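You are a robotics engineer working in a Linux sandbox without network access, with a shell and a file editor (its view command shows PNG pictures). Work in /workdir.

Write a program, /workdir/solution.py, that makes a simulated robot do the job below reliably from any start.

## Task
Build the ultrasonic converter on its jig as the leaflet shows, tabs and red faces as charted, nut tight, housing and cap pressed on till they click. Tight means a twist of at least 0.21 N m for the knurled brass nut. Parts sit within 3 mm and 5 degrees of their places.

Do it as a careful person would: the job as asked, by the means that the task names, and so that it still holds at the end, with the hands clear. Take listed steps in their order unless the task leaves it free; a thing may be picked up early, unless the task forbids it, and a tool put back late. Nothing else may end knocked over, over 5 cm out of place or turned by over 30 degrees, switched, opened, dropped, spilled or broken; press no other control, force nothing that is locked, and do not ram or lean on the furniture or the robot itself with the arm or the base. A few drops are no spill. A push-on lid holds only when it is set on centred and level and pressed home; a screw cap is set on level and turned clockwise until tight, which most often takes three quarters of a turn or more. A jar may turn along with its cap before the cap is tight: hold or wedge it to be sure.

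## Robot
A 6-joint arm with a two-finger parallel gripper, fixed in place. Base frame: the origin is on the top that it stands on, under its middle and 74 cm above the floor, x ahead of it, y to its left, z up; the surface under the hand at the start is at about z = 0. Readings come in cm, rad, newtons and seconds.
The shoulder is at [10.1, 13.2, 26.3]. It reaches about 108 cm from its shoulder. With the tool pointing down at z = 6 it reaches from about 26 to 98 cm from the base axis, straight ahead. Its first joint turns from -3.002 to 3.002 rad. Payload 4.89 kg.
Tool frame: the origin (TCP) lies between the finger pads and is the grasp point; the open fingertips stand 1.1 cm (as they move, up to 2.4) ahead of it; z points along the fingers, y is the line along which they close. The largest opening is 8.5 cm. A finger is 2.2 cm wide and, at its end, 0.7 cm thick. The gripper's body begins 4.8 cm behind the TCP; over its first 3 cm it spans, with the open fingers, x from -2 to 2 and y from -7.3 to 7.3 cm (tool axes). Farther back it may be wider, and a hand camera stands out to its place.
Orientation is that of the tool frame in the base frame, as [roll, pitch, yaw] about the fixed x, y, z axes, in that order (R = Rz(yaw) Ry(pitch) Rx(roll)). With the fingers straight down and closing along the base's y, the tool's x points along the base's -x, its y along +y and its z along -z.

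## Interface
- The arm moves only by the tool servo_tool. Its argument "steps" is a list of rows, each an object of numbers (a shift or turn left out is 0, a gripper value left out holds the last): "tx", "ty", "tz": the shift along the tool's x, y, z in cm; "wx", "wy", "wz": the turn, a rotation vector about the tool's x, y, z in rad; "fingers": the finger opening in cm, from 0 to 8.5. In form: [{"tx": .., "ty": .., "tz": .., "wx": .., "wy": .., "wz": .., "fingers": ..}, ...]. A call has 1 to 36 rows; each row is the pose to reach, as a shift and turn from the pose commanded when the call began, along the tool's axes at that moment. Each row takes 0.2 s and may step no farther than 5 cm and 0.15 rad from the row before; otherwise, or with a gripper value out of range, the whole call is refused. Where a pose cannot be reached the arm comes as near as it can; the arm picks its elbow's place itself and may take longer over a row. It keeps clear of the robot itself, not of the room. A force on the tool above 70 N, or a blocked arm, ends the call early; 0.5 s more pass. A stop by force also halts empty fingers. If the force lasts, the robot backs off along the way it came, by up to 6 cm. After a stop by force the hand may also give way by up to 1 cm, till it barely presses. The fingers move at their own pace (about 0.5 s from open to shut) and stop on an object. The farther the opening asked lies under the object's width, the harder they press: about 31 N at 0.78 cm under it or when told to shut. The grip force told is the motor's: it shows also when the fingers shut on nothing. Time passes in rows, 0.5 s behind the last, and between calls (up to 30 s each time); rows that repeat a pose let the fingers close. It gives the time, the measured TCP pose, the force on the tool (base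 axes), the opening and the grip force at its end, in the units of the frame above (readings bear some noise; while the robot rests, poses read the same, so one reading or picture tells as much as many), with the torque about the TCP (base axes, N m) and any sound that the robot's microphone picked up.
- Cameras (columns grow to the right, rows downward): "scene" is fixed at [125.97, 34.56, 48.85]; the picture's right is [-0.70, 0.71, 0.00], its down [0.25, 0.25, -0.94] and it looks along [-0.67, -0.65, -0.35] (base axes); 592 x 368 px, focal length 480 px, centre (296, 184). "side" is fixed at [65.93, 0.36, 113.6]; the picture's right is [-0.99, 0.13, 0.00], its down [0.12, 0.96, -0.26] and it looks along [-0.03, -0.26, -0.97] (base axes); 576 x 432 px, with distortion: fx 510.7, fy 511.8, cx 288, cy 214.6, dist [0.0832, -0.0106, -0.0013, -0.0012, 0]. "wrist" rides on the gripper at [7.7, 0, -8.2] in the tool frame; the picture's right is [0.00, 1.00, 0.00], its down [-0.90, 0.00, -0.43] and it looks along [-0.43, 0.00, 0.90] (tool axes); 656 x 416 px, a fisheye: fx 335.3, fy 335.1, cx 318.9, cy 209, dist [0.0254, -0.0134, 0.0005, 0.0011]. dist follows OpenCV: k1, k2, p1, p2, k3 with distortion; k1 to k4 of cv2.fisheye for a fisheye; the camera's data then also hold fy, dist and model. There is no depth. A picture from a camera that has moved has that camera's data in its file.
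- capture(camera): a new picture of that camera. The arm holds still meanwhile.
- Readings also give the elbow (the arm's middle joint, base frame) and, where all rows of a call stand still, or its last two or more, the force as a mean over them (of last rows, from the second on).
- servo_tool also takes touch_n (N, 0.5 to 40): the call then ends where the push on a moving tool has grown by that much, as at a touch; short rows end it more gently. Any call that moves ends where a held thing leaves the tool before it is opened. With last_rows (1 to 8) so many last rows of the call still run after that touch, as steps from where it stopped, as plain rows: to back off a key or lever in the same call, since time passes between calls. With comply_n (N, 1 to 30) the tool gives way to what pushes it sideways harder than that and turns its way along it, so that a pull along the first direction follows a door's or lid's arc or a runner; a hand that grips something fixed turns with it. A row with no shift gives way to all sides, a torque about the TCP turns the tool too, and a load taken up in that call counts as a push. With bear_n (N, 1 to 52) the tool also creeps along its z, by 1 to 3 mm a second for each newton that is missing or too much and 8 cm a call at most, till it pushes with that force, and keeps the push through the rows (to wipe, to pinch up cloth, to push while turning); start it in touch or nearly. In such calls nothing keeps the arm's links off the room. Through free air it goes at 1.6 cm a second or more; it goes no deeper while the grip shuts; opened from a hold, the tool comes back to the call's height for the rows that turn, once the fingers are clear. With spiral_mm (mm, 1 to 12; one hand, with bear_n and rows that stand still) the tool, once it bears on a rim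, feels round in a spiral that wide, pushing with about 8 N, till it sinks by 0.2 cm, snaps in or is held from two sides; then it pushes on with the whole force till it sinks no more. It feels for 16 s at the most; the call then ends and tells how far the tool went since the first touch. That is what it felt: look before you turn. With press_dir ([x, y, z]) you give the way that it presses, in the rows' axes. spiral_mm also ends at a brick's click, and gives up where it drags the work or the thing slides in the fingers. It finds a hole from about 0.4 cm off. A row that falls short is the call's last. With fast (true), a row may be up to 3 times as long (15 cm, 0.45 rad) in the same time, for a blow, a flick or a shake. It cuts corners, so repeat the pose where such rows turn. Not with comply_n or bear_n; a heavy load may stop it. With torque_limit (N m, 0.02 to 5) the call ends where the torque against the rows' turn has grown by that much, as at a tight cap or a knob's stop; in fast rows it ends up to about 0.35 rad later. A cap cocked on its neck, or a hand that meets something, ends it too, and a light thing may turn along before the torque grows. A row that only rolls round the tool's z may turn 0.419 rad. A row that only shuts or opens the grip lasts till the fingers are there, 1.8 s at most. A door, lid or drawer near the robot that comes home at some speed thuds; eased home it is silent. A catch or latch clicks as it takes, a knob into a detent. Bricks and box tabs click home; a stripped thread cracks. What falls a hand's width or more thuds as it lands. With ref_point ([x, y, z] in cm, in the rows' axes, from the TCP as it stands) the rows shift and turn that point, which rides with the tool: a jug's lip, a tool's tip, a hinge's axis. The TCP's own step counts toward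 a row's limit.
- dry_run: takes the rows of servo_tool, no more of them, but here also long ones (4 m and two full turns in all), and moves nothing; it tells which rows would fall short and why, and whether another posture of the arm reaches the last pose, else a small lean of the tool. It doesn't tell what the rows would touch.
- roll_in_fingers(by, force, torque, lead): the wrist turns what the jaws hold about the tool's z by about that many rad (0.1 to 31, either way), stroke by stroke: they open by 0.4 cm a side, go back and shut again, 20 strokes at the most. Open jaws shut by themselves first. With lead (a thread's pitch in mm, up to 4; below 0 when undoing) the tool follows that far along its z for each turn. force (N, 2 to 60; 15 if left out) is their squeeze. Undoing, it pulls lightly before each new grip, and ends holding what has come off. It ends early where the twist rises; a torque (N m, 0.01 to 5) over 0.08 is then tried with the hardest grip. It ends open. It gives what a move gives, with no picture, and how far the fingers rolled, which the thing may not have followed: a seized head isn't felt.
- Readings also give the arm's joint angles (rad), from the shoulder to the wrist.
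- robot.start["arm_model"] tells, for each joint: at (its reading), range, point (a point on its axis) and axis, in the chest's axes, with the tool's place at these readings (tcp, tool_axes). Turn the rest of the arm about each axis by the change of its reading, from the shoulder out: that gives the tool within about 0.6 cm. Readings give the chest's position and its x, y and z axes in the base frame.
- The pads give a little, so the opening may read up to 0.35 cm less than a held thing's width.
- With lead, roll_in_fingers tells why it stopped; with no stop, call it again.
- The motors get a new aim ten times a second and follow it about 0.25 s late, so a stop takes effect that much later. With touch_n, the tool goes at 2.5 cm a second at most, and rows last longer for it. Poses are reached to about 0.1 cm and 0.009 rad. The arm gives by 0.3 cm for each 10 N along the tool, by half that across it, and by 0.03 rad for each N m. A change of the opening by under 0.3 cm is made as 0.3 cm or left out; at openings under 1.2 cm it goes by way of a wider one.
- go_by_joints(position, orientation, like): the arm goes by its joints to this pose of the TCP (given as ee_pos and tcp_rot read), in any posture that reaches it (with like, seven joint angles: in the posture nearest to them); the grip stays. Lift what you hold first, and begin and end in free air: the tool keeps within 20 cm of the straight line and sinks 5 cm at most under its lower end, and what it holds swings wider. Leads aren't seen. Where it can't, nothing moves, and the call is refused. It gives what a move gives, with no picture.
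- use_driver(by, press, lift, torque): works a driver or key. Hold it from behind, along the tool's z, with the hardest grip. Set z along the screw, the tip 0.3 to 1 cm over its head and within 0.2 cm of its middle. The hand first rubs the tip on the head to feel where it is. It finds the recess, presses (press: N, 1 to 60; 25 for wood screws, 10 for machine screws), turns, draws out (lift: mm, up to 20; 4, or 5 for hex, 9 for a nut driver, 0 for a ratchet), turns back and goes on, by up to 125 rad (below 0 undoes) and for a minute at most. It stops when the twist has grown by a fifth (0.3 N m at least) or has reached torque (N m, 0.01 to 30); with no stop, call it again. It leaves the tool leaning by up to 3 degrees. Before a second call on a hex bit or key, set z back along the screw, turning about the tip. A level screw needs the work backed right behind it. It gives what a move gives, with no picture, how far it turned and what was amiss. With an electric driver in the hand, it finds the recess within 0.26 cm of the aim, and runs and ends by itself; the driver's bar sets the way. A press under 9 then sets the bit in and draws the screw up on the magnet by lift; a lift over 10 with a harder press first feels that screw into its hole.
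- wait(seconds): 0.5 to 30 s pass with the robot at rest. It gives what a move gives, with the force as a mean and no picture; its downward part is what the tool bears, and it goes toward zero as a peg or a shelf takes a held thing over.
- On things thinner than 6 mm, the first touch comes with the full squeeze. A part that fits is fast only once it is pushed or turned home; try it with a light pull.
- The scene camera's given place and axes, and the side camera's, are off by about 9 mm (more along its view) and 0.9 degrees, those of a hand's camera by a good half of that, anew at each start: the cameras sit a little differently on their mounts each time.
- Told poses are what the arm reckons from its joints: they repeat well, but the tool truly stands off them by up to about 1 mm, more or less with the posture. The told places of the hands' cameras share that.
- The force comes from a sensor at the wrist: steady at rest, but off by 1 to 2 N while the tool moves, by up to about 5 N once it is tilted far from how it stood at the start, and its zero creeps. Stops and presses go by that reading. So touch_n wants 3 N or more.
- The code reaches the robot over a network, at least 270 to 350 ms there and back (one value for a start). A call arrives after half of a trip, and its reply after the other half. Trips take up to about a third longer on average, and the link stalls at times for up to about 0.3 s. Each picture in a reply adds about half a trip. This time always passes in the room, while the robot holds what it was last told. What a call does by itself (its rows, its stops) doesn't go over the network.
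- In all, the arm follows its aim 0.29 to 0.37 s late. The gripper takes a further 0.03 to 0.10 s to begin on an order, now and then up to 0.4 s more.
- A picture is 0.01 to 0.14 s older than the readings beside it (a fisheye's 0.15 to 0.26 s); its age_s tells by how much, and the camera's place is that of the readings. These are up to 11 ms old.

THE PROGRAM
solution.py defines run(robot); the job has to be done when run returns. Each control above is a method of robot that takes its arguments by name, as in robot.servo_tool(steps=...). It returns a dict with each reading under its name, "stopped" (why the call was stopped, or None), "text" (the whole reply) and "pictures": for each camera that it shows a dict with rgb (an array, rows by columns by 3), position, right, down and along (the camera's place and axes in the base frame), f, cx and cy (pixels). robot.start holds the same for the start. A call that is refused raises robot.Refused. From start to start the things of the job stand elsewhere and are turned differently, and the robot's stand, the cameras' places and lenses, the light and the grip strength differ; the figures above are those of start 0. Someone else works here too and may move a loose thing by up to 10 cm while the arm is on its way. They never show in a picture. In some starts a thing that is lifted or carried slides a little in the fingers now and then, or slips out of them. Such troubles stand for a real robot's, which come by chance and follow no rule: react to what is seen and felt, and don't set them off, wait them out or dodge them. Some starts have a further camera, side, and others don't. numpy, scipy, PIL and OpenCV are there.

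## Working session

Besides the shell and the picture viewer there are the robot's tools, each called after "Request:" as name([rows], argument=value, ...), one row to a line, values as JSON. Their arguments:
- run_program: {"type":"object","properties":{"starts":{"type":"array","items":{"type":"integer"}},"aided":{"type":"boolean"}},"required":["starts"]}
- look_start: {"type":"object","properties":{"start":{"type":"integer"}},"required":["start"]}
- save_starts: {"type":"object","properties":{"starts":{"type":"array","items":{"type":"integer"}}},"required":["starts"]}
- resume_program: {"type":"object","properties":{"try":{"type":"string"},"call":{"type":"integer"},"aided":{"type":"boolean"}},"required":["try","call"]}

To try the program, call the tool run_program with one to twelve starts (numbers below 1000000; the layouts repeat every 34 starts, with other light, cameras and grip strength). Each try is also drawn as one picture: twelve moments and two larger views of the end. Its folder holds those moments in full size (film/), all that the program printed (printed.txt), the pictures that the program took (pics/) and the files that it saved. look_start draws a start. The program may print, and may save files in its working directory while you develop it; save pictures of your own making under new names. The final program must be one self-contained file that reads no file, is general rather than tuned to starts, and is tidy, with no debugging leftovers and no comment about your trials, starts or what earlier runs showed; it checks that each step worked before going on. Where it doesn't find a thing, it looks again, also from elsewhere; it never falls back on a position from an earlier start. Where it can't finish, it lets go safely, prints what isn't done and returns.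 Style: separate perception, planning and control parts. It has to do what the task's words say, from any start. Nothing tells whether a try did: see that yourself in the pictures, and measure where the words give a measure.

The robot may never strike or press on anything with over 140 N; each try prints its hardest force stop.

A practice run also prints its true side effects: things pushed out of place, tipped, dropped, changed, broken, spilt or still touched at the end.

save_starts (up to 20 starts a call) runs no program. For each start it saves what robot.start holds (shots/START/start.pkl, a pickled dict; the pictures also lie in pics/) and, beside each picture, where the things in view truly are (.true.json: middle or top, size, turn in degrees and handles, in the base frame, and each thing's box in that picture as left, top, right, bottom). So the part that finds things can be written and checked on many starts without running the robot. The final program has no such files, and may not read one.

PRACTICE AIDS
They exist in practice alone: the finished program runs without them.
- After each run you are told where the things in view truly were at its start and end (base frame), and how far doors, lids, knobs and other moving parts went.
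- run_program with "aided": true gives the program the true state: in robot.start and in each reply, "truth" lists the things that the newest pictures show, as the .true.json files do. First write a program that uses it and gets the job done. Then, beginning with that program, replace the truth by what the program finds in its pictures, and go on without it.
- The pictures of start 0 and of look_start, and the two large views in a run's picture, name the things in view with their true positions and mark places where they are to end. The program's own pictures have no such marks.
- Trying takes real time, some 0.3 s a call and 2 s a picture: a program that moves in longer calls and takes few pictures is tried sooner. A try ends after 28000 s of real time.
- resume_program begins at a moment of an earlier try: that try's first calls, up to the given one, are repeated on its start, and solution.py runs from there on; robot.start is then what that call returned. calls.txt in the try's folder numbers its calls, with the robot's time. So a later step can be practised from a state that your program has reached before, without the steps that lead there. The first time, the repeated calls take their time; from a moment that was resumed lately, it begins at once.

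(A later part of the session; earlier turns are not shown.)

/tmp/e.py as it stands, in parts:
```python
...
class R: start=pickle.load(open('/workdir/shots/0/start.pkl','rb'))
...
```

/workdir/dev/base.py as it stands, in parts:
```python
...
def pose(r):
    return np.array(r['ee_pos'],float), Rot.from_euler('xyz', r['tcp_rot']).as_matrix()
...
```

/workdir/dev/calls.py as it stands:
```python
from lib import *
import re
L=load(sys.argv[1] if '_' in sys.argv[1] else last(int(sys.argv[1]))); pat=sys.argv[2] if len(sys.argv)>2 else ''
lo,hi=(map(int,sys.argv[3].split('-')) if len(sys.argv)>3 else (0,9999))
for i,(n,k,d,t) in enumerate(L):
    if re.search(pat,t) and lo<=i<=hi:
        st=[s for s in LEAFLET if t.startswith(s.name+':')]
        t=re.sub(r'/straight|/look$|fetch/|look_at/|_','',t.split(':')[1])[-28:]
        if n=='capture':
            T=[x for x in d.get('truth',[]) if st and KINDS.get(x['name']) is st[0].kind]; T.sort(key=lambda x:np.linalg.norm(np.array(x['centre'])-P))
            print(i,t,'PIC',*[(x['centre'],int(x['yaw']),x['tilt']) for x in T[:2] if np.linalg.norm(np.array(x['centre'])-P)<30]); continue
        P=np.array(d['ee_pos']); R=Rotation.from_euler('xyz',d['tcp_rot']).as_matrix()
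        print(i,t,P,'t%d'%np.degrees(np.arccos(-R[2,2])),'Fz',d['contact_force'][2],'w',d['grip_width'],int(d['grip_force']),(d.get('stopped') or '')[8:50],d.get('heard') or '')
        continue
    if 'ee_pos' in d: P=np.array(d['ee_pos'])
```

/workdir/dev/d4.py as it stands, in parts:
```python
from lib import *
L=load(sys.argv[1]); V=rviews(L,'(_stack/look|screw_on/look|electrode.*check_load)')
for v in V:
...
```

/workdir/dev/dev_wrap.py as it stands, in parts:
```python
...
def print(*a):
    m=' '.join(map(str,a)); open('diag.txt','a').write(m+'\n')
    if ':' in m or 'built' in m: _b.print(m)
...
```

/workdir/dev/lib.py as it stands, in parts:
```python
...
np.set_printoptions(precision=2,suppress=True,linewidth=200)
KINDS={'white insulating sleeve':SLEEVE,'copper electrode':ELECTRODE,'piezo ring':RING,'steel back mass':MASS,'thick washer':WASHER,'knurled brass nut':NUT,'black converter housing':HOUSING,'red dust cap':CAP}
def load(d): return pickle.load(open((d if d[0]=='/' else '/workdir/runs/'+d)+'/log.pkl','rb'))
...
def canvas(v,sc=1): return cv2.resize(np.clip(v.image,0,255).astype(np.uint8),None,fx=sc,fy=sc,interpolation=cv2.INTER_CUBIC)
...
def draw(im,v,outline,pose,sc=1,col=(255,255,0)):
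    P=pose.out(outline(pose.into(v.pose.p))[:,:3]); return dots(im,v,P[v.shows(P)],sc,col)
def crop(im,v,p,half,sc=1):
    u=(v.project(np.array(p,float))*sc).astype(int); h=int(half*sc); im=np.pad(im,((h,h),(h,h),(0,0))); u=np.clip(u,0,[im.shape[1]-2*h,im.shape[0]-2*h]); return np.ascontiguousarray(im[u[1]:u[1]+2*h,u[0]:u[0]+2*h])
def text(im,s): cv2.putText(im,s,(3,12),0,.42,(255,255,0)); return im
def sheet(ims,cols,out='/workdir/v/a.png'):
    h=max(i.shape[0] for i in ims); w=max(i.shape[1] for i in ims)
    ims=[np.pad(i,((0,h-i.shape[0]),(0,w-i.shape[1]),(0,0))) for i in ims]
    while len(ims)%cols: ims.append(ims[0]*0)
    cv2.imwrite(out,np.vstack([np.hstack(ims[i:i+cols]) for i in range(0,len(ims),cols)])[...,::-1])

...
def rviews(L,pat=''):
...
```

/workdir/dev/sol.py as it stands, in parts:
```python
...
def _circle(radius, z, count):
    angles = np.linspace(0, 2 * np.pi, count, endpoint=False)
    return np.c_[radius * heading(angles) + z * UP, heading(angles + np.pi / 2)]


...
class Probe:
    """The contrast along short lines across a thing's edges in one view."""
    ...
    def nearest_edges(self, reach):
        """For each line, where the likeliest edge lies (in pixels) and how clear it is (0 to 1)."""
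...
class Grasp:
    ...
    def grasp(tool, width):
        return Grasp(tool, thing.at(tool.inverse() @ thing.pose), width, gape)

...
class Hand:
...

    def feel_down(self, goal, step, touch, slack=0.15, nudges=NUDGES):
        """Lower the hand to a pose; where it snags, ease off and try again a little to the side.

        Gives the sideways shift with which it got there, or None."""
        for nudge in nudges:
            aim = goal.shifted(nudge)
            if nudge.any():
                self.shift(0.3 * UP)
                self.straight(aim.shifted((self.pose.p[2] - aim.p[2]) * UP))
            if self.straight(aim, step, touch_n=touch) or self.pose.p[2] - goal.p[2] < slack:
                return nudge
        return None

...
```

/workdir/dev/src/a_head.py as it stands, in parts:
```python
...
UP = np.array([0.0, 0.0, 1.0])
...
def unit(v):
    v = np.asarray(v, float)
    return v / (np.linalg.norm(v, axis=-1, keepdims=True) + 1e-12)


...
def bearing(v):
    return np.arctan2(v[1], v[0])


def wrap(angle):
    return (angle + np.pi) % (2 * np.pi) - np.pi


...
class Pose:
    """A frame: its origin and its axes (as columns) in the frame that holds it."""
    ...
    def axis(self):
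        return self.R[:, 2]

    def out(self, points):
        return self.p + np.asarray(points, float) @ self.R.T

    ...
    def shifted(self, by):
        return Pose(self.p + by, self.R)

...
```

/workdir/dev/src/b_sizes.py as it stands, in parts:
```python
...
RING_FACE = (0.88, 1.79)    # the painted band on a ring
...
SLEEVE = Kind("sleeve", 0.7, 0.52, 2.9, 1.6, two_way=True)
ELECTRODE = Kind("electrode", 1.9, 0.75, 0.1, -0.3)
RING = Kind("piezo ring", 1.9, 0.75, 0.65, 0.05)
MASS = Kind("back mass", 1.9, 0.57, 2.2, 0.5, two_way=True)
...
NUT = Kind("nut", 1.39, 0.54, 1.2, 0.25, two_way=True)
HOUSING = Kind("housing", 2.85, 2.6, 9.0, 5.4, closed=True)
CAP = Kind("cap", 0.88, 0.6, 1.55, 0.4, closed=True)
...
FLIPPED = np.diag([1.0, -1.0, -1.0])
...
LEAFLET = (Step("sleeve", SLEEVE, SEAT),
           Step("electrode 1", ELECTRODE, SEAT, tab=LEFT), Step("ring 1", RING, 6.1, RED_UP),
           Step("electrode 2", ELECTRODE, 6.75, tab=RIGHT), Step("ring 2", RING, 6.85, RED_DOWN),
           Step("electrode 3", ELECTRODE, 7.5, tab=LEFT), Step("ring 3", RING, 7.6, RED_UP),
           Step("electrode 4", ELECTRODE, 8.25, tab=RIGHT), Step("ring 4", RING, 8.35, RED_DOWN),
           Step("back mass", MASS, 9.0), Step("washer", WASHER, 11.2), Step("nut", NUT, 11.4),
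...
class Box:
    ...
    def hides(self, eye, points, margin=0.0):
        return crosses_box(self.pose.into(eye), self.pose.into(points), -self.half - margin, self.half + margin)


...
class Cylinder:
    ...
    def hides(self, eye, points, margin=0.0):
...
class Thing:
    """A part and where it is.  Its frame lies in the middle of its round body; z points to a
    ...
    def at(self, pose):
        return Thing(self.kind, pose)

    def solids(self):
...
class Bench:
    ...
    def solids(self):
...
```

```bash
cd /workdir/dev; cat > d5.py <<'EOF'
from lib import *
# per placement: truth at hover / pre-release / home, number of snags
for run in sys.argv[1:]:
  L=load(run); V=rviews(L); out=[]
  for st in LEAFLET:
    idx=[i for i,l in enumerate(L) if l[3].startswith(st.name+':')]
    if not idx: continue
    sn=[ '%.1f'%(L[i][2]['ee_pos'][2]) for i in idx if 'force on the tool' in (L[i][2].get('stopped') or '') and ('feel_down' in L[i][3] or '_thread' in L[i][3])]
    s=''
    if st.kind is ELECTRODE:
      for pat in ('_aim','_stack/look','_is_home/look'):
        vs=[v for v in V if v.tag.startswith(st.name+':'+pat)]
        if not vs: continue
        J=vs[0].bench.jig; v=[w for w in vs if w.index<[u for u in V if u.tag.startswith(st.name+':_is_home')][0].index+1][-1]
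        ref=v.hand.p+2*v.hand.axis if pat!='_is_home/look' else J.p+(st.foot+.6)*UP
        x=min([x for x in v.truth if x['name']=='copper electrode'],key=lambda x:np.linalg.norm(np.array(x['centre'])-ref))
        s+=' %+.0f/%d'%(np.degrees(wrap(np.radians(x['yaw'])-J.yaw-st.tab)),x['tilt'])
    if sn or s: out.append(st.name.replace('electrode ','e').replace('ring ','r')+s+(' x%d@%s'%(len(sn),sn[0]) if sn else ''))
  print(run[4:],' | '.join(out))
EOF
python d5.py $(cd ../runs; ls -d 016*)
```

```text
start1 e1 +0/2 +1/1 +1/0 | e2 +0/0 -179/0 +0/0 | e3 +0/2 +179/0 -4/0 | e4 -1/1 -178/0 +0/0 | r4 x1@10.7 | back mass x5@13.4 | washer x6@15.0 | nut x1@14.9 | housing x1@16.6
start10 e1 -0/1 -0/1 -0/0 | e2 +1/4 +180/0 +1/0 | e3 -0/2 -179/0 -0/0 | e4 -0/1 +180/0 -0/0 | back mass x13@13.9 | nut x1@15.0
start11 e1 +0/2 +0/1 +0/0 x2@10.8 | r1 x1@9.7 | e2 +0/1 -180/0 +0/0 | e3 +0/0 -180/0 +0/0 | e4 -1/1 +0/0 -1/0 | r4 x1@11.1 | back mass x1@15.6 | washer x1@15.0 | nut x1@15.5
start12 sleeve x8@12.3 | e1 +1/1 -0/1 -0/0 | e2 -0/2 +180/0 -0/0 | e3 -0/2 -1/1 -0/0 | e4 +1/3 +180/0 -1/0 x1@10.6 | r4 x1@10.7 | nut x1@15.0
start2 e1 +1/2 +1/1 +1/0 | e2 -1/2 -179/0 -0/0 | e3 -0/5 +1/5 -0/0 | e4 -0/2 +8/0 +9/0
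start3 e1 +0/7 +2/10 +2/0 x5@10.6 | r1 x1@8.5 | e2 -1/3 -179/0 +1/0 | e3 +0/4 -180/0 -2/0
start4 sleeve x27@14.7 | e1 +0/1 +0/0 -1/0 | e2 +0/0 +179/0 +0/0 | e3 +4/7 -180/0 +3/0 x4@10.7 | e4 -2/2 +179/0 -1/0 | r4 x1@10.7 | back mass x8@15.6 | nut x1@15.0
start5 sleeve x1@14.4 | e1 +0/0 +0/0 +3/0 x1@8.5 | e2 +0/0 -178/0 +0/0 x1@10.2 | e3 +0/1 -180/0 +0/0
start6 sleeve x1@10.0 | e1 +0/1 -1/1 -1/0 | e2 -1/1 +179/0 -2/0 | e3 -1/1 +178/0 +0/0 | e4 -1/2 -180/0 -2/0 | back mass x2@13.9 | nut x1@15.0
start7 sleeve x1@10.1 | e1 +0/0 +1/0 +1/0 | e2 +0/1 -179/0 +1/0 | e3 +0/3 -179/0 +3/0 | e4 +0/2 +1/1 +2/0 | back mass x1@15.4
start8 e1 -0/1 -0/1 -0/0 | e2 -0/1 +180/0 +1/0 | e3 -0/1 -1/1 -1/0 | e4 -1/2 +179/0 -6/0
start9 e1 +0/3 +0/2 -1/0 | e2 -1/2 +179/0 -7/0
```

```bash
cd /workdir/dev; python calls.py 2 'electrode 4.*(aim|stack|home/look$)' | cut -c1-130| head -14;  python calls.py 8 'electrode 4.*(aim|stack|home/look$)' | cut -c1-130| head -13; python calls.py 9 'electrode 2.*(aim|stack|home/look$)' | cut -c1-130| head -13;  python calls.py 10 'mass.*(aim|stack|home/look$)' | grep -v shift | cut -c1-110 | awk 'NR<8 || /force|PIC|letgo/'; python calls.py 4 'sleeve.*(aim|stack|home/look$|take)' | grep -v shift | cut -c1-110 | awk 'NR<12 || /force|PIC|letgo/' | head -34
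```

```text
188 aim/travel [ 28.18 -51.92  23.14] t0 Fz -0.1 w 3.67 18  
189 aim/travel [ 27.43 -48.96  17.39] t0 Fz 0.2 w 3.67 18  
190 aim [ 27.43 -48.95  15.98] t0 Fz 0.0 w 3.67 17  
191 aim/checkload PIC ([27.4, -49.1, 14.7], -90, 2) ([27.5, -48.8, 8.1], 91, 0)
192 stack/threadon [ 27.52 -49.02  15.18] t0 Fz 0.1 w 3.67 18  
193 stack/threadon/feeldown [ 27.44 -49.07  14.46] t1 Fz -0.1 w 3.67 18  
194 stack/threadon [ 27.54 -49.05  11.07] t1 Fz -0.5 w 3.67 17  
195 stack/threadon/feeldown [ 27.45 -49.14  10.69] t0 Fz 2.4 w 3.46 19  
196 stack/threadon/feeldown [ 27.47 -49.11  10.68] t1 Fz 2.0 w 3.46 18  
197 stack PIC ([27.5, -49.1, 9.4], -82, 0) ([27.5, -48.7, 8.1], 91, 0)
198 stack/letgo/fingers [ 27.47 -49.12  10.68] t1 Fz 0.0 w 5.32 0  
200 ishome PIC ([27.5, -49.2, 8.8], -81, 0) ([27.5, -48.7, 8.1], 91, 0)
215 aim/travel [ 27.48 -48.99  17.41] t0 Fz -0.6 w 3.81 18  
216 aim [ 27.44 -48.92  15.83] t0 Fz 0.0 w 3.81 18  
188 aim/travel [ 17.17 -63.29  21.5 ] t0 Fz -0.7 w 3.65 18  
189 aim/travel [ 17.48 -53.88  17.53] t0 Fz 0.0 w 3.65 18  
190 aim [ 17.33 -53.92  16.05] t0 Fz -0.2 w 3.65 18  
191 aim/checkload PIC ([17.4, -54.1, 14.7], -91, 2) ([17.5, -53.7, 8.1], 89, 0)
192 stack/threadon [ 17.63 -54.17  15.26] t0 Fz -0.2 w 3.65 18  
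193 stack/threadon/feeldown [ 17.57 -54.12  14.5 ] t0 Fz -0.1 w 3.65 18  
194 stack/threadon [ 17.62 -54.11  11.11] t0 Fz -0.3 w 3.65 17  
195 stack/threadon/feeldown [ 17.61 -54.12  10.72] t0 Fz 0.3 w 3.65 17  
196 stack/threadon/feeldown [ 17.58 -54.11  10.63] t0 Fz 0.0 w 3.52 19  
197 stack PIC ([17.6, -54.1, 9.3], -98, 2) ([17.5, -53.7, 8.1], 89, 0)
198 stack/letgo/fingers [ 17.58 -54.11  10.62] t0 Fz -0.2 w 5.31 0  
200 ishome PIC ([17.5, -54.2, 8.8], -96, 0) ([17.5, -53.7, 8.1], 89, 0)
213 aim/travel [ 17.44 -56.59  18.28] t0 Fz -0.7 w 0.99 17  
128 aim/travel [ 27.4  -53.83  17.49] t0 Fz 0.3 w 3.63 20  
129 aim [ 27.39 -53.87  15.98] t0 Fz -0.2 w 3.63 19  
130 aim/checkload PIC ([27.4, -54.2, 14.7], -91, 2) ([27.5, -53.7, 6.6], 89, 0)
131 stack/threadon [ 27.44 -53.92  15.27] t0 Fz -0.4 w 3.63 20  
132 stack/threadon/feeldown [ 27.38 -53.97  14.51] t0 Fz -0.2 w 3.63 20  
133 stack/threadon [ 27.41 -53.91  11.22] t0 Fz -0.2 w 3.63 19  
134 stack/threadon/feeldown [ 27.39 -53.88  10.33] t0 Fz -0.5 w 3.51 20  
135 stack/threadon/feeldown [ 27.4  -53.89   9.13] t0 Fz -0.6 w 3.51 20  
136 stack PIC ([27.4, -54.2, 7.8], -96, 3) ([27.5, -53.7, 6.6], 89, 0)
137 stack/letgo/fingers [ 27.4  -53.9    9.13] t0 Fz 0.0 w 5.31 0  
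139 ishome PIC ([27.5, -54.2, 7.3], -97, 0) ([27.5, -53.7, 6.6], 89, 0)
153 aim/travel [ 27.35 -56.46  18.2 ] t0 Fz 0.1 w 0.99 27  
154 aim [ 27.43 -56.42  16.76] t0 Fz -0.7 w 0.99 26  
223 aim/travel [ 27.57 -48.97  18.18] t0 Fz -1.4 w 3.72 22  
224 aim [ 27.58 -48.99  16.7 ] t0 Fz -1.8 w 3.72 21  
225 aim/checkload PIC ([27.6, -48.9, 15.1], 140, 0)
226 stack/threadon [ 27.53 -48.98  16.03] t1 Fz -1.3 w 3.72 22  
227 stack/threadon/feeldown [ 27.47 -49.02  15.24] t1 Fz -1.3 w 3.72 21  
228 stack/threadon/feeldown [ 27.47 -49.01  13.93] t0 Fz -2.0 w 3.72 21 in row 9: the force on the tool change
230 stack/threadon/feeldown [ 27.53 -49.01  14.34] t1 Fz -3.0 w 3.72 21  
231 stack/threadon/feeldown [ 27.54 -48.97  14.  ] t1 Fz -1.7 w 3.72 21 in row 4: the force on the tool change
234 stack/threadon/feeldown [ 27.48 -48.98  14.09] t1 Fz -2.1 w 3.72 21 in row 4: the force on the tool change
237 stack/threadon/feeldown [ 27.48 -48.96  14.32] t1 Fz -3.0 w 3.72 21 in row 4: the force on the tool change
240 stack/threadon/feeldown [ 27.49 -48.96  14.46] t0 Fz -1.7 w 3.72 21 in row 3: the force on the tool change
243 stack/threadon/feeldown [ 27.46 -48.96  14.57] t1 Fz -2.4 w 3.72 21 in row 4: the force on the tool change
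246 stack/threadon/feeldown [ 27.46 -48.98  14.39] t0 Fz -1.8 w 3.72 21 in row 5: the force on the tool change
249 stack/threadon/feeldown [ 27.54 -48.95  14.45] t1 Fz -2.5 w 3.72 21 in row 4: the force on the tool change
252 stack/threadon/feeldown [ 27.44 -48.96  14.06] t0 Fz -1.7 w 3.72 21 in row 6: the force on the tool change
255 stack/threadon/feeldown [ 27.5  -48.92  14.1 ] t1 Fz -1.9 w 3.72 21 in row 5: the force on the tool change
258 stack/threadon/feeldown [ 27.47 -49.06  12.64] t1 Fz -1.7 w 3.72 21 in row 11: the force on the tool chang
261 stack/threadon/feeldown [ 27.44 -48.96  12.99] t1 Fz -2.3 w 3.72 21 in row 3: the force on the tool change
264 stack/threadon/feeldown [ 27.57 -49.02  11.95] t1 Fz -1.6 w 3.72 20 in row 9: the force on the tool change
265 stack PIC ([27.6, -49.0, 10.3], 138, 0)
266 stack/letgo/fingers [ 27.57 -49.03  11.88] t1 Fz 0.2 w 5.28 0  
268 ishome PIC ([27.6, -49.0, 10.1], 137, 0)
32 take [ 30.78 -35.37   8.5 ] t0 Fz 0.2 w 2.91 0  
33 take [ 30.81 -35.4    6.08] t0 Fz 0.7 w 2.91 0  
34 take/fingers [ 30.81 -35.4    6.08] t0 Fz 0.7 w 1.4 26  
35 take PIC ([30.8, -35.5, 3.5], -87, 1)
36 take [ 30.76 -35.31  13.01] t0 Fz -0.5 w 1.4 26  
37 aim/travel [ 27.49 -54.01  19.61] t0 Fz 0.2 w 1.4 26  
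38 aim [ 27.5  -53.92  18.04] t0 Fz 0.1 w 1.37 26  
39 aim/checkload PIC ([27.5, -54.0, 15.7], -104, 1)
40 stack/threadon [ 27.5  -53.75  17.36] t0 Fz 0.3 w 1.37 27  
41 stack/threadon/feeldown [ 27.5  -53.81  16.59] t0 Fz 0.7 w 1.37 26  
42 stack/threadon/feeldown [ 27.52 -53.87  14.69] t0 Fz -0.5 w 1.37 26 in row 12: the force on the tool change
45 stack/threadon/feeldown [ 27.55 -53.86  14.83] t0 Fz -0.8 w 1.37 26 in row 4: the force on the tool changed
48 stack/threadon/feeldown [ 27.52 -53.86  15.05] t0 Fz -1.8 w 1.37 26 in row 4: the force on the tool changed
51 stack/threadon/feeldown [ 27.53 -53.77  15.36] t1 Fz -0.6 w 1.37 26 in row 3: the force on the tool changed
54 stack/threadon/feeldown [ 27.51 -53.85  14.59] t0 Fz -0.6 w 1.37 26 in row 8: the force on the tool changed
57 stack/threadon/feeldown [ 27.49 -53.82  14.63] t1 Fz -1.8 w 1.37 26 in row 4: the force on the tool changed
60 stack/threadon/feeldown [ 27.48 -53.85  14.13] t0 Fz -1.4 w 1.37 26 in row 8: the force on the tool changed
63 stack/threadon/feeldown [ 27.5  -53.82  14.44] t0 Fz -1.9 w 1.37 26 in row 3: the force on the tool changed
66 stack/threadon/feeldown [ 27.49 -53.84  14.42] t1 Fz -1.2 w 1.37 26 in row 5: the force on the tool changed
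69 stack/threadon/feeldown [ 27.5  -53.8   14.75] t1 Fz -0.2 w 1.37 26 in row 3: the force on the tool changed
72 stack/threadon/feeldown [ 27.5  -53.88  12.83] t0 Fz -0.4 w 1.37 26 in row 14: the force on the tool change
75 stack/threadon/feeldown [ 27.47 -53.86  12.83] t1 Fz -1.9 w 1.37 25 in row 5: the force on the tool changed
78 stack/threadon/feeldown [ 27.54 -53.87  11.19] t0 Fz -0.7 w 1.37 26 in row 13: the force on the tool change
83 aim/checkload PIC ([27.5, -53.9, 15.7], -105, 2)
85 stack/threadon/feeldown [ 27.54 -53.69  16.65] t2 Fz -0.3 w 1.37 26 in row 13: the force on the tool change
86 stack/threadon/feeldown [ 27.56 -53.75  14.6 ] t2 Fz 0.3 w 1.37 27 in row 13: the force on the tool changed
89 stack/threadon/feeldown [ 27.52 -53.73  14.76] t2 Fz -1.7 w 1.37 26 in row 5: the force on the tool changed
92 stack/threadon/feeldown [ 27.51 -53.75  15.14] t2 Fz -1.6 w 1.37 26 in row 3: the force on the tool changed
95 stack/threadon/feeldown [ 27.51 -53.65  15.49] t3 Fz -0.6 w 1.37 26 in row 3: the force on the tool changed
98 stack/threadon/feeldown [ 27.5  -53.72  14.79] t2 Fz -0.5 w 1.37 26 in row 8: the force on the tool changed
101 stack/threadon/feeldown [ 27.52 -53.73  14.52] t2 Fz -1.5 w 1.37 25 in row 6: the force on the tool change
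104 stack/threadon/feeldown [ 27.53 -53.73  14.3 ] t2 Fz -1.7 w 1.37 26 in row 6: the force on the tool change
107 stack/threadon/feeldown [ 27.54 -53.72  14.61] t3 Fz -0.4 w 1.37 26 in row 3: the force on the tool change
110 stack/threadon/feeldown [ 27.47 -53.74  14.81] t2 Fz -0.9 w 1.37 26 in row 4: the force on the tool change
```

```bash
cd /workdir/dev; cat > d6.py <<'EOF'
from lib import *
rows=[]
for run in sys.argv[1:]:
  L=load(run); V=rviews(L,'electrode.*(_take/look|check_load|_stack/look|_approach/look)'); cur=None
  for v in V:
    ref=v.hand.p+(9 if 'approach' in v.tag else 1.5)*v.hand.axis
    X=[x for x in v.truth if x['name']=='copper electrode']
    if not X: continue
    x=max([x for x in X if np.linalg.norm(np.array(x['centre'])-ref)<3.2] or X,key=lambda x:x['centre'][2])
    rel=np.degrees(wrap(np.radians(x['yaw'])-bearing(v.hand.R[:,0])))
    if 'approach' in v.tag: cur=[run[9:],v.tag[10]]; rows.append(cur)
    cur.append('%s%+.0f'%(v.tag.split('/')[-2][1] ,rel)+('' if 'approach' in v.tag else '(%.2f)'%v.opening))
for r in sorted(rows,key=lambda r:float(r[2][1:])%360): print(*r)
EOF
python d6.py $(cd ../runs; ls -d 016*)
```

```text
1 1 a-0 t-0(3.81) h-0(3.81) l-0(3.81)
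1 3 a+0 t-0(3.81) h+0(3.81) l+0(3.81) t-3(0.99) h-3(0.99) h-3(0.99) l-3(0.99)
10 1 a-0 t-0(3.80) h-0(3.80) l-1(3.80)
11 2 a+0 t-0(3.81) h-0(3.81) l+1(3.81)
11 3 a-0 t+0(3.81) h+0(3.81) l+0(3.81)
11 4 a-0 t-1(3.81) h-1(3.81) l-0(3.81)
12 1 a+0 t+0(3.81) h+1(3.81) l+0(3.81)
3 1 a+0 t-0(3.74) h-0(3.74) l+1(3.71) t-1(3.74) h-2(3.74) l-0(3.74) t-4(1.01) h-2(1.01) h-3(1.01) h-3(1.01) l-2(1.01)
4 3 a-0 t-0(3.81) h+4(3.75) l+6(3.75) t+0(1.01) h+0(1.01) l+0(1.01)
5 3 a-0 t+1(3.81) h+0(3.81) l+1(3.81)
6 3 a+0 t-0(3.81) h-0(3.81) l+0(3.81)
8 1 a+0 t-1(3.81) h-1(3.81) l-1(3.81)
10 3 a+1 t+0(3.80) h+0(3.80) l+0(3.80)
12 4 a+1 t-0(3.81) h+0(3.81) l+0(3.81)
2 1 a+1 t-1(3.81) h-9(3.74) h-9(3.74) l-9(3.74)
3 1 a+1 t-1(3.82) h-2(3.74) h-2(3.74) h-2(3.74) l-2(3.74)
5 2 a+1 t-0(3.81) h-0(3.81) l-0(3.81)
7 2 a+1 t+0(3.80) h-0(3.80) l-0(3.80)
7 3 a+1 t-0(3.80) h+0(3.80) l+0(3.80) t-0(1.00) h-1(1.00) l-0(1.00)
7 4 a+1 t+1(3.80) h+0(3.80) l+1(3.80)
9 1 a+1 t-0(3.81) h-0(3.81) l+1(3.81)
5 1 a+2 t+0(3.81) h+1(3.81) l+1(3.81)
1 4 a+15 t+24(3.52) h+24(3.52) h+24(3.52) l+24(3.52)
10 2 a+15 t+15(3.65) h+16(3.65) l+15(3.65)
2 4 a+15 t+14(3.67) h+15(3.67) l+22(3.46) t-29(3.81) h-29(3.81) l-30(3.81)
3 3 a+15 t+24(3.53) h+24(3.53) h+24(3.53) l+24(3.53)
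4 4 a+16 t+22(3.53) h+22(3.53) h+22(3.53) l+22(3.53)
2 2 a+28 t+22(3.53) h+22(3.53) h+22(3.53) l+22(3.53)
5 1 a+29 t+22(3.52) h+21(3.52) h+22(3.52) l+22(3.52)
9 2 a+31 t+29(3.63) h+29(3.63) l+23(3.51) t+179(0.99) h+179(0.99) l+179(0.99)
6 4 a+177 t+180(3.81) h+179(3.81) l+179(3.81)
8 2 a+178 t-180(3.81) h+179(3.81) l+180(3.81)
10 4 a+179 t+180(3.80) h+180(3.80) l+179(3.80)
4 2 a-180 t-179(3.81) h+180(3.81) l-180(3.81)
3 2 a-179 t+179(3.82) h+179(3.82) l+180(3.82)
6 1 a-30 t-22(3.53) h-21(3.53) h-22(3.53) l-21(3.53)
9 2 a-30
1 2 a-29 t-21(3.52) h-21(3.52) h-22(3.52) l-21(3.52)
6 2 a-27 t-22(3.53) h-22(3.53) h-21(3.53) l-21(3.53)
8 4 a-17 t-16(3.65) h-16(3.65) l-23(3.52) t+179(0.99) h+179(0.99) l+179(0.99)
4 1 a-15 t-22(3.53) h-21(3.53) h-21(3.53) l-22(3.53)
7 1 a-15 t-23(3.52) h-23(3.52) h-23(3.52) l-23(3.52)
9 1 a-15 t-14(3.69)
8 3 a-4 t-0(3.81) h-0(3.81) l-1(3.81)
2 3 a-2 t-0(3.81) h+1(3.81) h+1(3.81) l+1(3.81)
11 1 a-1 t-0(3.81) h-0(3.81) l+1(3.81)
12 2 a-1 t-1(3.81) h+0(3.81) l+0(3.81)
12 3 a-1 t-0(3.81) h-0(3.81) l-0(3.81)
```

```bash
cd /workdir/dev; python - <<'EOF'
from lib import *
ims=[]
L=load('016_start7'); V=rviews(L,'(housing|cap|sleeve).*(is_home|check_load)')
print([ (x['name'],x['size'],x['foot_top_z']) for x in V[-1].truth if KINDS.get(x['name']) in (HOUSING,CAP,MASS,NUT,SLEEVE)])
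for v in V:
    st=[s for s in LEAFLET if v.tag.startswith(s.name)][0]
    if 'is_home/look_at' in v.tag: t=Thing(st.kind,v.bench.jig@st.seat)
    elif '_aim' in v.tag and st.kind is not HOUSING: t=v.grasp.load.at(v.hand@v.grasp.load.pose)
    else: continue
    sc=2 if st.kind is HOUSING else 5
    ims.append(text(crop(draw(canvas(v,sc),v,partial(part_outline,st.kind),t.pose,sc),v,t.pose.p,250/sc,sc),v.tag[:30]))
sheet(ims[:6],3)
EOF
```

```text
[('white insulating sleeve', [1.4, 1.4, 2.9], [6.0, 8.9]), ('steel back mass', [3.8, 3.8, 2.2], [9.0, 11.2]), ('knurled brass nut', [2.8, 2.8, 1.2], [11.4, 12.6]), ('black converter housing', [5.7, 5.7, 10.3], [4.8, 15.1]), ('red dust cap', [1.8, 1.8, 1.6], [14.0, 15.6])]
```

View /workdir/v/a.png

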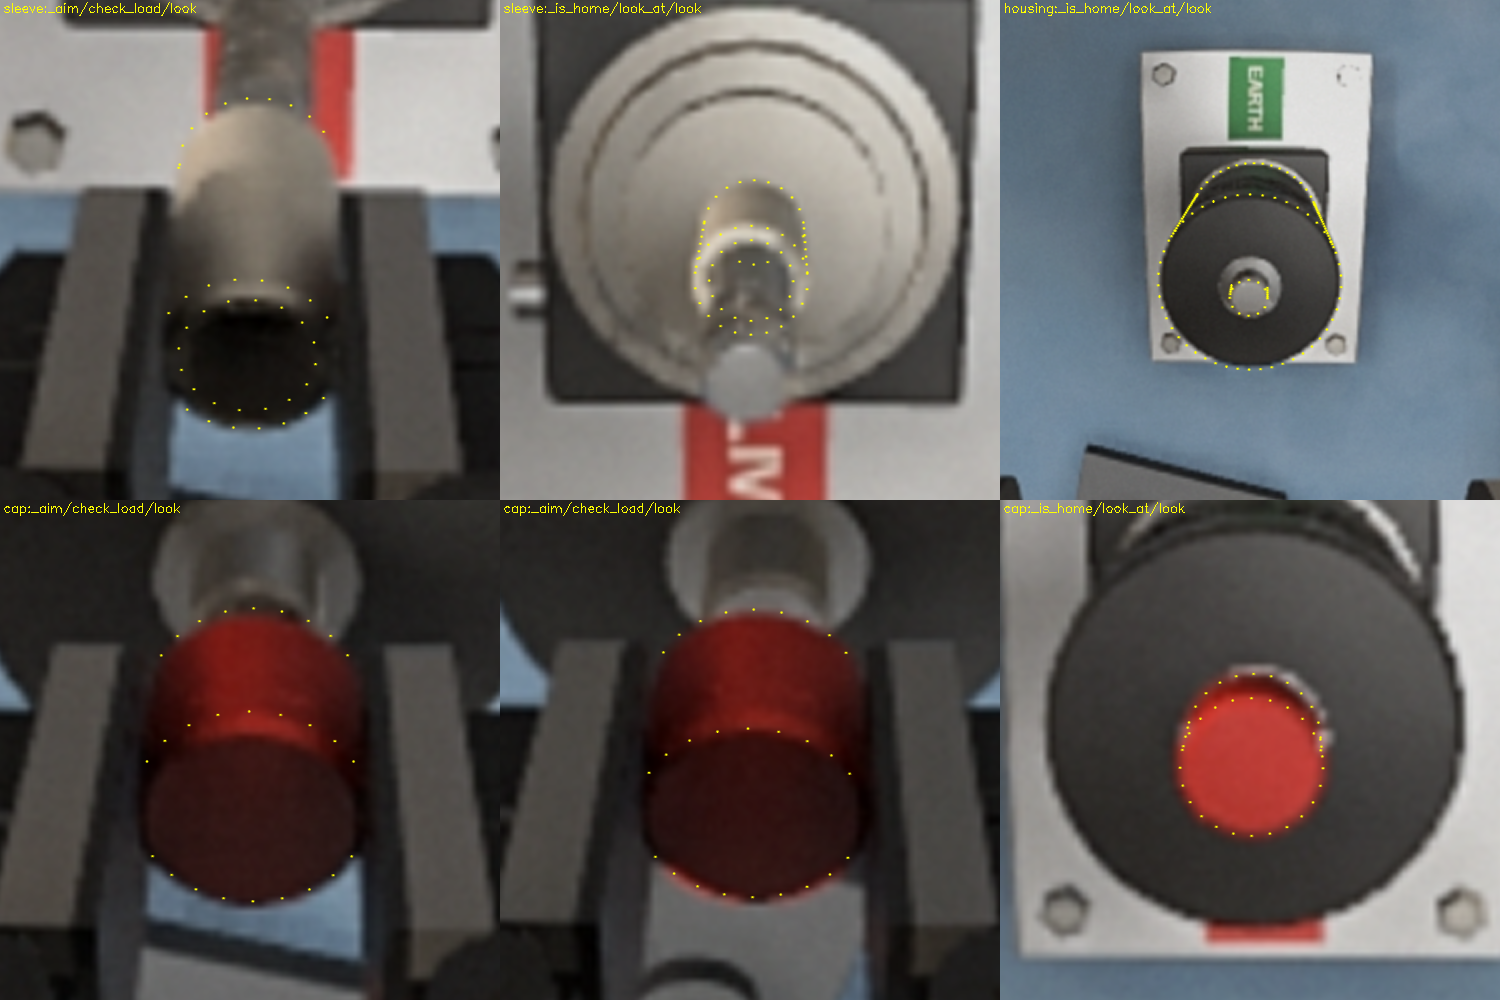

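```bash
cd /workdir/dev; cat > d7.py <<'EOF'
from lib import *
data={k:[] for k in KINDS.values()}
for run in sys.argv[1:]:
  L=load(run); seen=set()
  for v in rviews(L,'(_take/look|_approach/look|is_home/look|_stack/look)'):
    st=[s for s in LEAFLET if v.tag.startswith(s.name+':')][0]; K=st.kind
    if (v.tag) in seen: continue
    seen.add(v.tag)
    if 'is_home' in v.tag: t=Thing(K,v.bench.jig@st.seat); oth=replace(v.bench,loose=[]).solids()
    elif 'take' in v.tag: t=v.grasp.load.at(v.hand@v.grasp.load.pose); oth=[]
    elif 'stack' in v.tag: continue
    else: t=min([t for t in v.bench.loose if t.kind is K],key=lambda t:np.linalg.norm(t.pose.p-v.hand.p-9*v.hand.axis)); oth=[]
    if t.lying: continue
    x=min([x for x in v.truth if KINDS.get(x['name']) is K] or [None],key=lambda x:0 if x is None else np.linalg.norm(np.array(x['centre'])-t.pose.p))
    if x is None or min(x['tilt'],180-x['tilt'])>1 or abs(x['foot_top_z'][0]-t.foot)>0.09: continue
    pose=Pose(t.pose.p,t.pose.R if t.pose.axis[2]>0 else t.pose.R@FLIPPED)
    data[K].append((v,pose,oth,v.tag.split(':')[1][:9],t.pose.axis[2]>0))
for K,D in data.items():
    h=K.height/2
    C=[[K.radius,h],[K.radius,-h]]+([] if K.closed else [[K.bore,h]])
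    if K is RING: C+=[[RING_FACE[0],h],[RING_FACE[1],h]]
    if K is HOUSING: C+=[[0.95,h+0.1],[0.55,h+1.3]]
    if K is ELECTRODE: C=[C[0],C[2]]
    C=np.array(C,float); C0=C.copy(); P=[d[1] for d in D]; n=len(C)
    for reach in (4,3,2,2,1.5,1.5):
        A=[];b=[];w=[];cid=[]
        for i,(v,_,oth,_,up) in enumerate(D):
            for c,(r,z) in enumerate(C):
                if K is RING and c>2 and not up: continue
                def ol(eye):
                    e=_circle_(r,z); 
                    if z<0: e=e[~Cylinder(Pose(np.zeros(3)),r,h).hides(eye,e[:,:3],-0.02)]
                    if K is ELECTRODE: e=e[e[:,0]<1.6]
                    return e
                import sol; _circle_=lambda r,z:sol._circle(r,z,48)
                pr=Probe(v,ol,P[i],reach,oth)
                if not len(pr.points): continue
                g,ww=pr.nearest_edges(reach); a=np.zeros((len(g),2*n+2*len(D)))
                rad=unit((pr.points-P[i].p)*[1,1,0]); a[:,2*c]=(pr.rates*rad).sum(1); a[:,2*c+1]=pr.rates[:,2]; a[:,2*n+2*i:2*n+2*i+2]=pr.rates[:,:2]
                A.append(a);b.append(g);w.append(ww);cid.append(np.full(len(g),c))
        A=np.vstack(A);b=np.concatenate(b);w=np.concatenate(w);cid=np.concatenate(cid); x=np.zeros(A.shape[1])
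        S=np.diag(1/np.r_[np.tile([0.3,0.002],n),np.full(2*len(D),0.1)]**2)
        for k in range(5):
            t=w/(1+((b-A@x)/(0.4*reach))**2); x=np.linalg.solve(A.T*t@A+S,A.T@(t*b))
        C+=x[:2*n].reshape(-1,2); P=[p.shifted(np.r_[x[2*n+2*i:2*n+2*i+2],0]) for i,p in enumerate(P)]
    print(K.name,len(D),' | '.join('r %.2f->%.3f z %.2f->%.3f s%.2f'%(C0[c,0],C[c,0],C0[c,1],C[c,1],(w*(np.abs(b-A@x)<0.9))[cid==c].mean()) for c in range(n)))
EOF
python d7.py $(cd ../runs; ls -d 016*)
```

```text
sleeve 48 r 0.70->0.710 z 1.45->1.418 s0.77 | r 0.70->0.718 z -1.45->-1.444 s0.95 | r 0.52->0.485 z 1.45->1.474 s0.81
electrode 93 r 1.90->1.913 z 0.05->0.041 s0.97 | r 0.75->0.747 z 0.05->0.064 s0.92
piezo ring 166 r 1.90->1.917 z 0.33->0.332 s0.80 | r 1.90->1.889 z -0.33->-0.323 s0.79 | r 0.75->0.733 z 0.33->0.299 s0.87 | r 0.88->0.731 z 0.33->0.323 s0.87 | r 1.79->1.785 z 0.33->0.346 s0.93
back mass 36 r 1.90->1.865 z 1.10->1.114 s0.77 | r 1.90->1.834 z -1.10->-1.095 s0.70 | r 0.57->0.536 z 1.10->1.080 s0.80
washer 33 r 1.20->1.193 z 0.12->0.125 s0.94 | r 1.20->1.166 z -0.12->-0.123 s0.78 | r 0.55->0.540 z 0.12->0.124 s0.95
nut 32 r 1.39->1.391 z 0.60->0.598 s0.80 | r 1.39->1.349 z -0.60->-0.596 s0.84 | r 0.54->0.530 z 0.60->0.597 s0.81
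housing 12 r 2.85->2.730 z 4.50->4.484 s0.66 | r 2.85->2.850 z -4.50->-4.500 snan | r 0.95->0.973 z 4.60->4.616 s0.84 | r 0.55->0.527 z 5.80->5.799 s0.75
cap 16 r 0.88->0.905 z 0.78->0.771 s0.88 | r 0.88->0.858 z -0.78->-0.772 s0.89/workdir/dev/d7.py:46: RuntimeWarning: Mean of empty slice.
  print(K.name,len(D),' | '.join('r %.2f->%.3f z %.2f->%.3f s%.2f'%(C0[c,0],C[c,0],C0[c,1],C[c,1],(w*(np.abs(b-A@x)<0.9))[cid==c].mean()) for c in range(n)))
numpy/_core/_methods.py:144: RuntimeWarning: invalid value encountered in divide
  ret = ret.dtype.type(ret / rcount)
```

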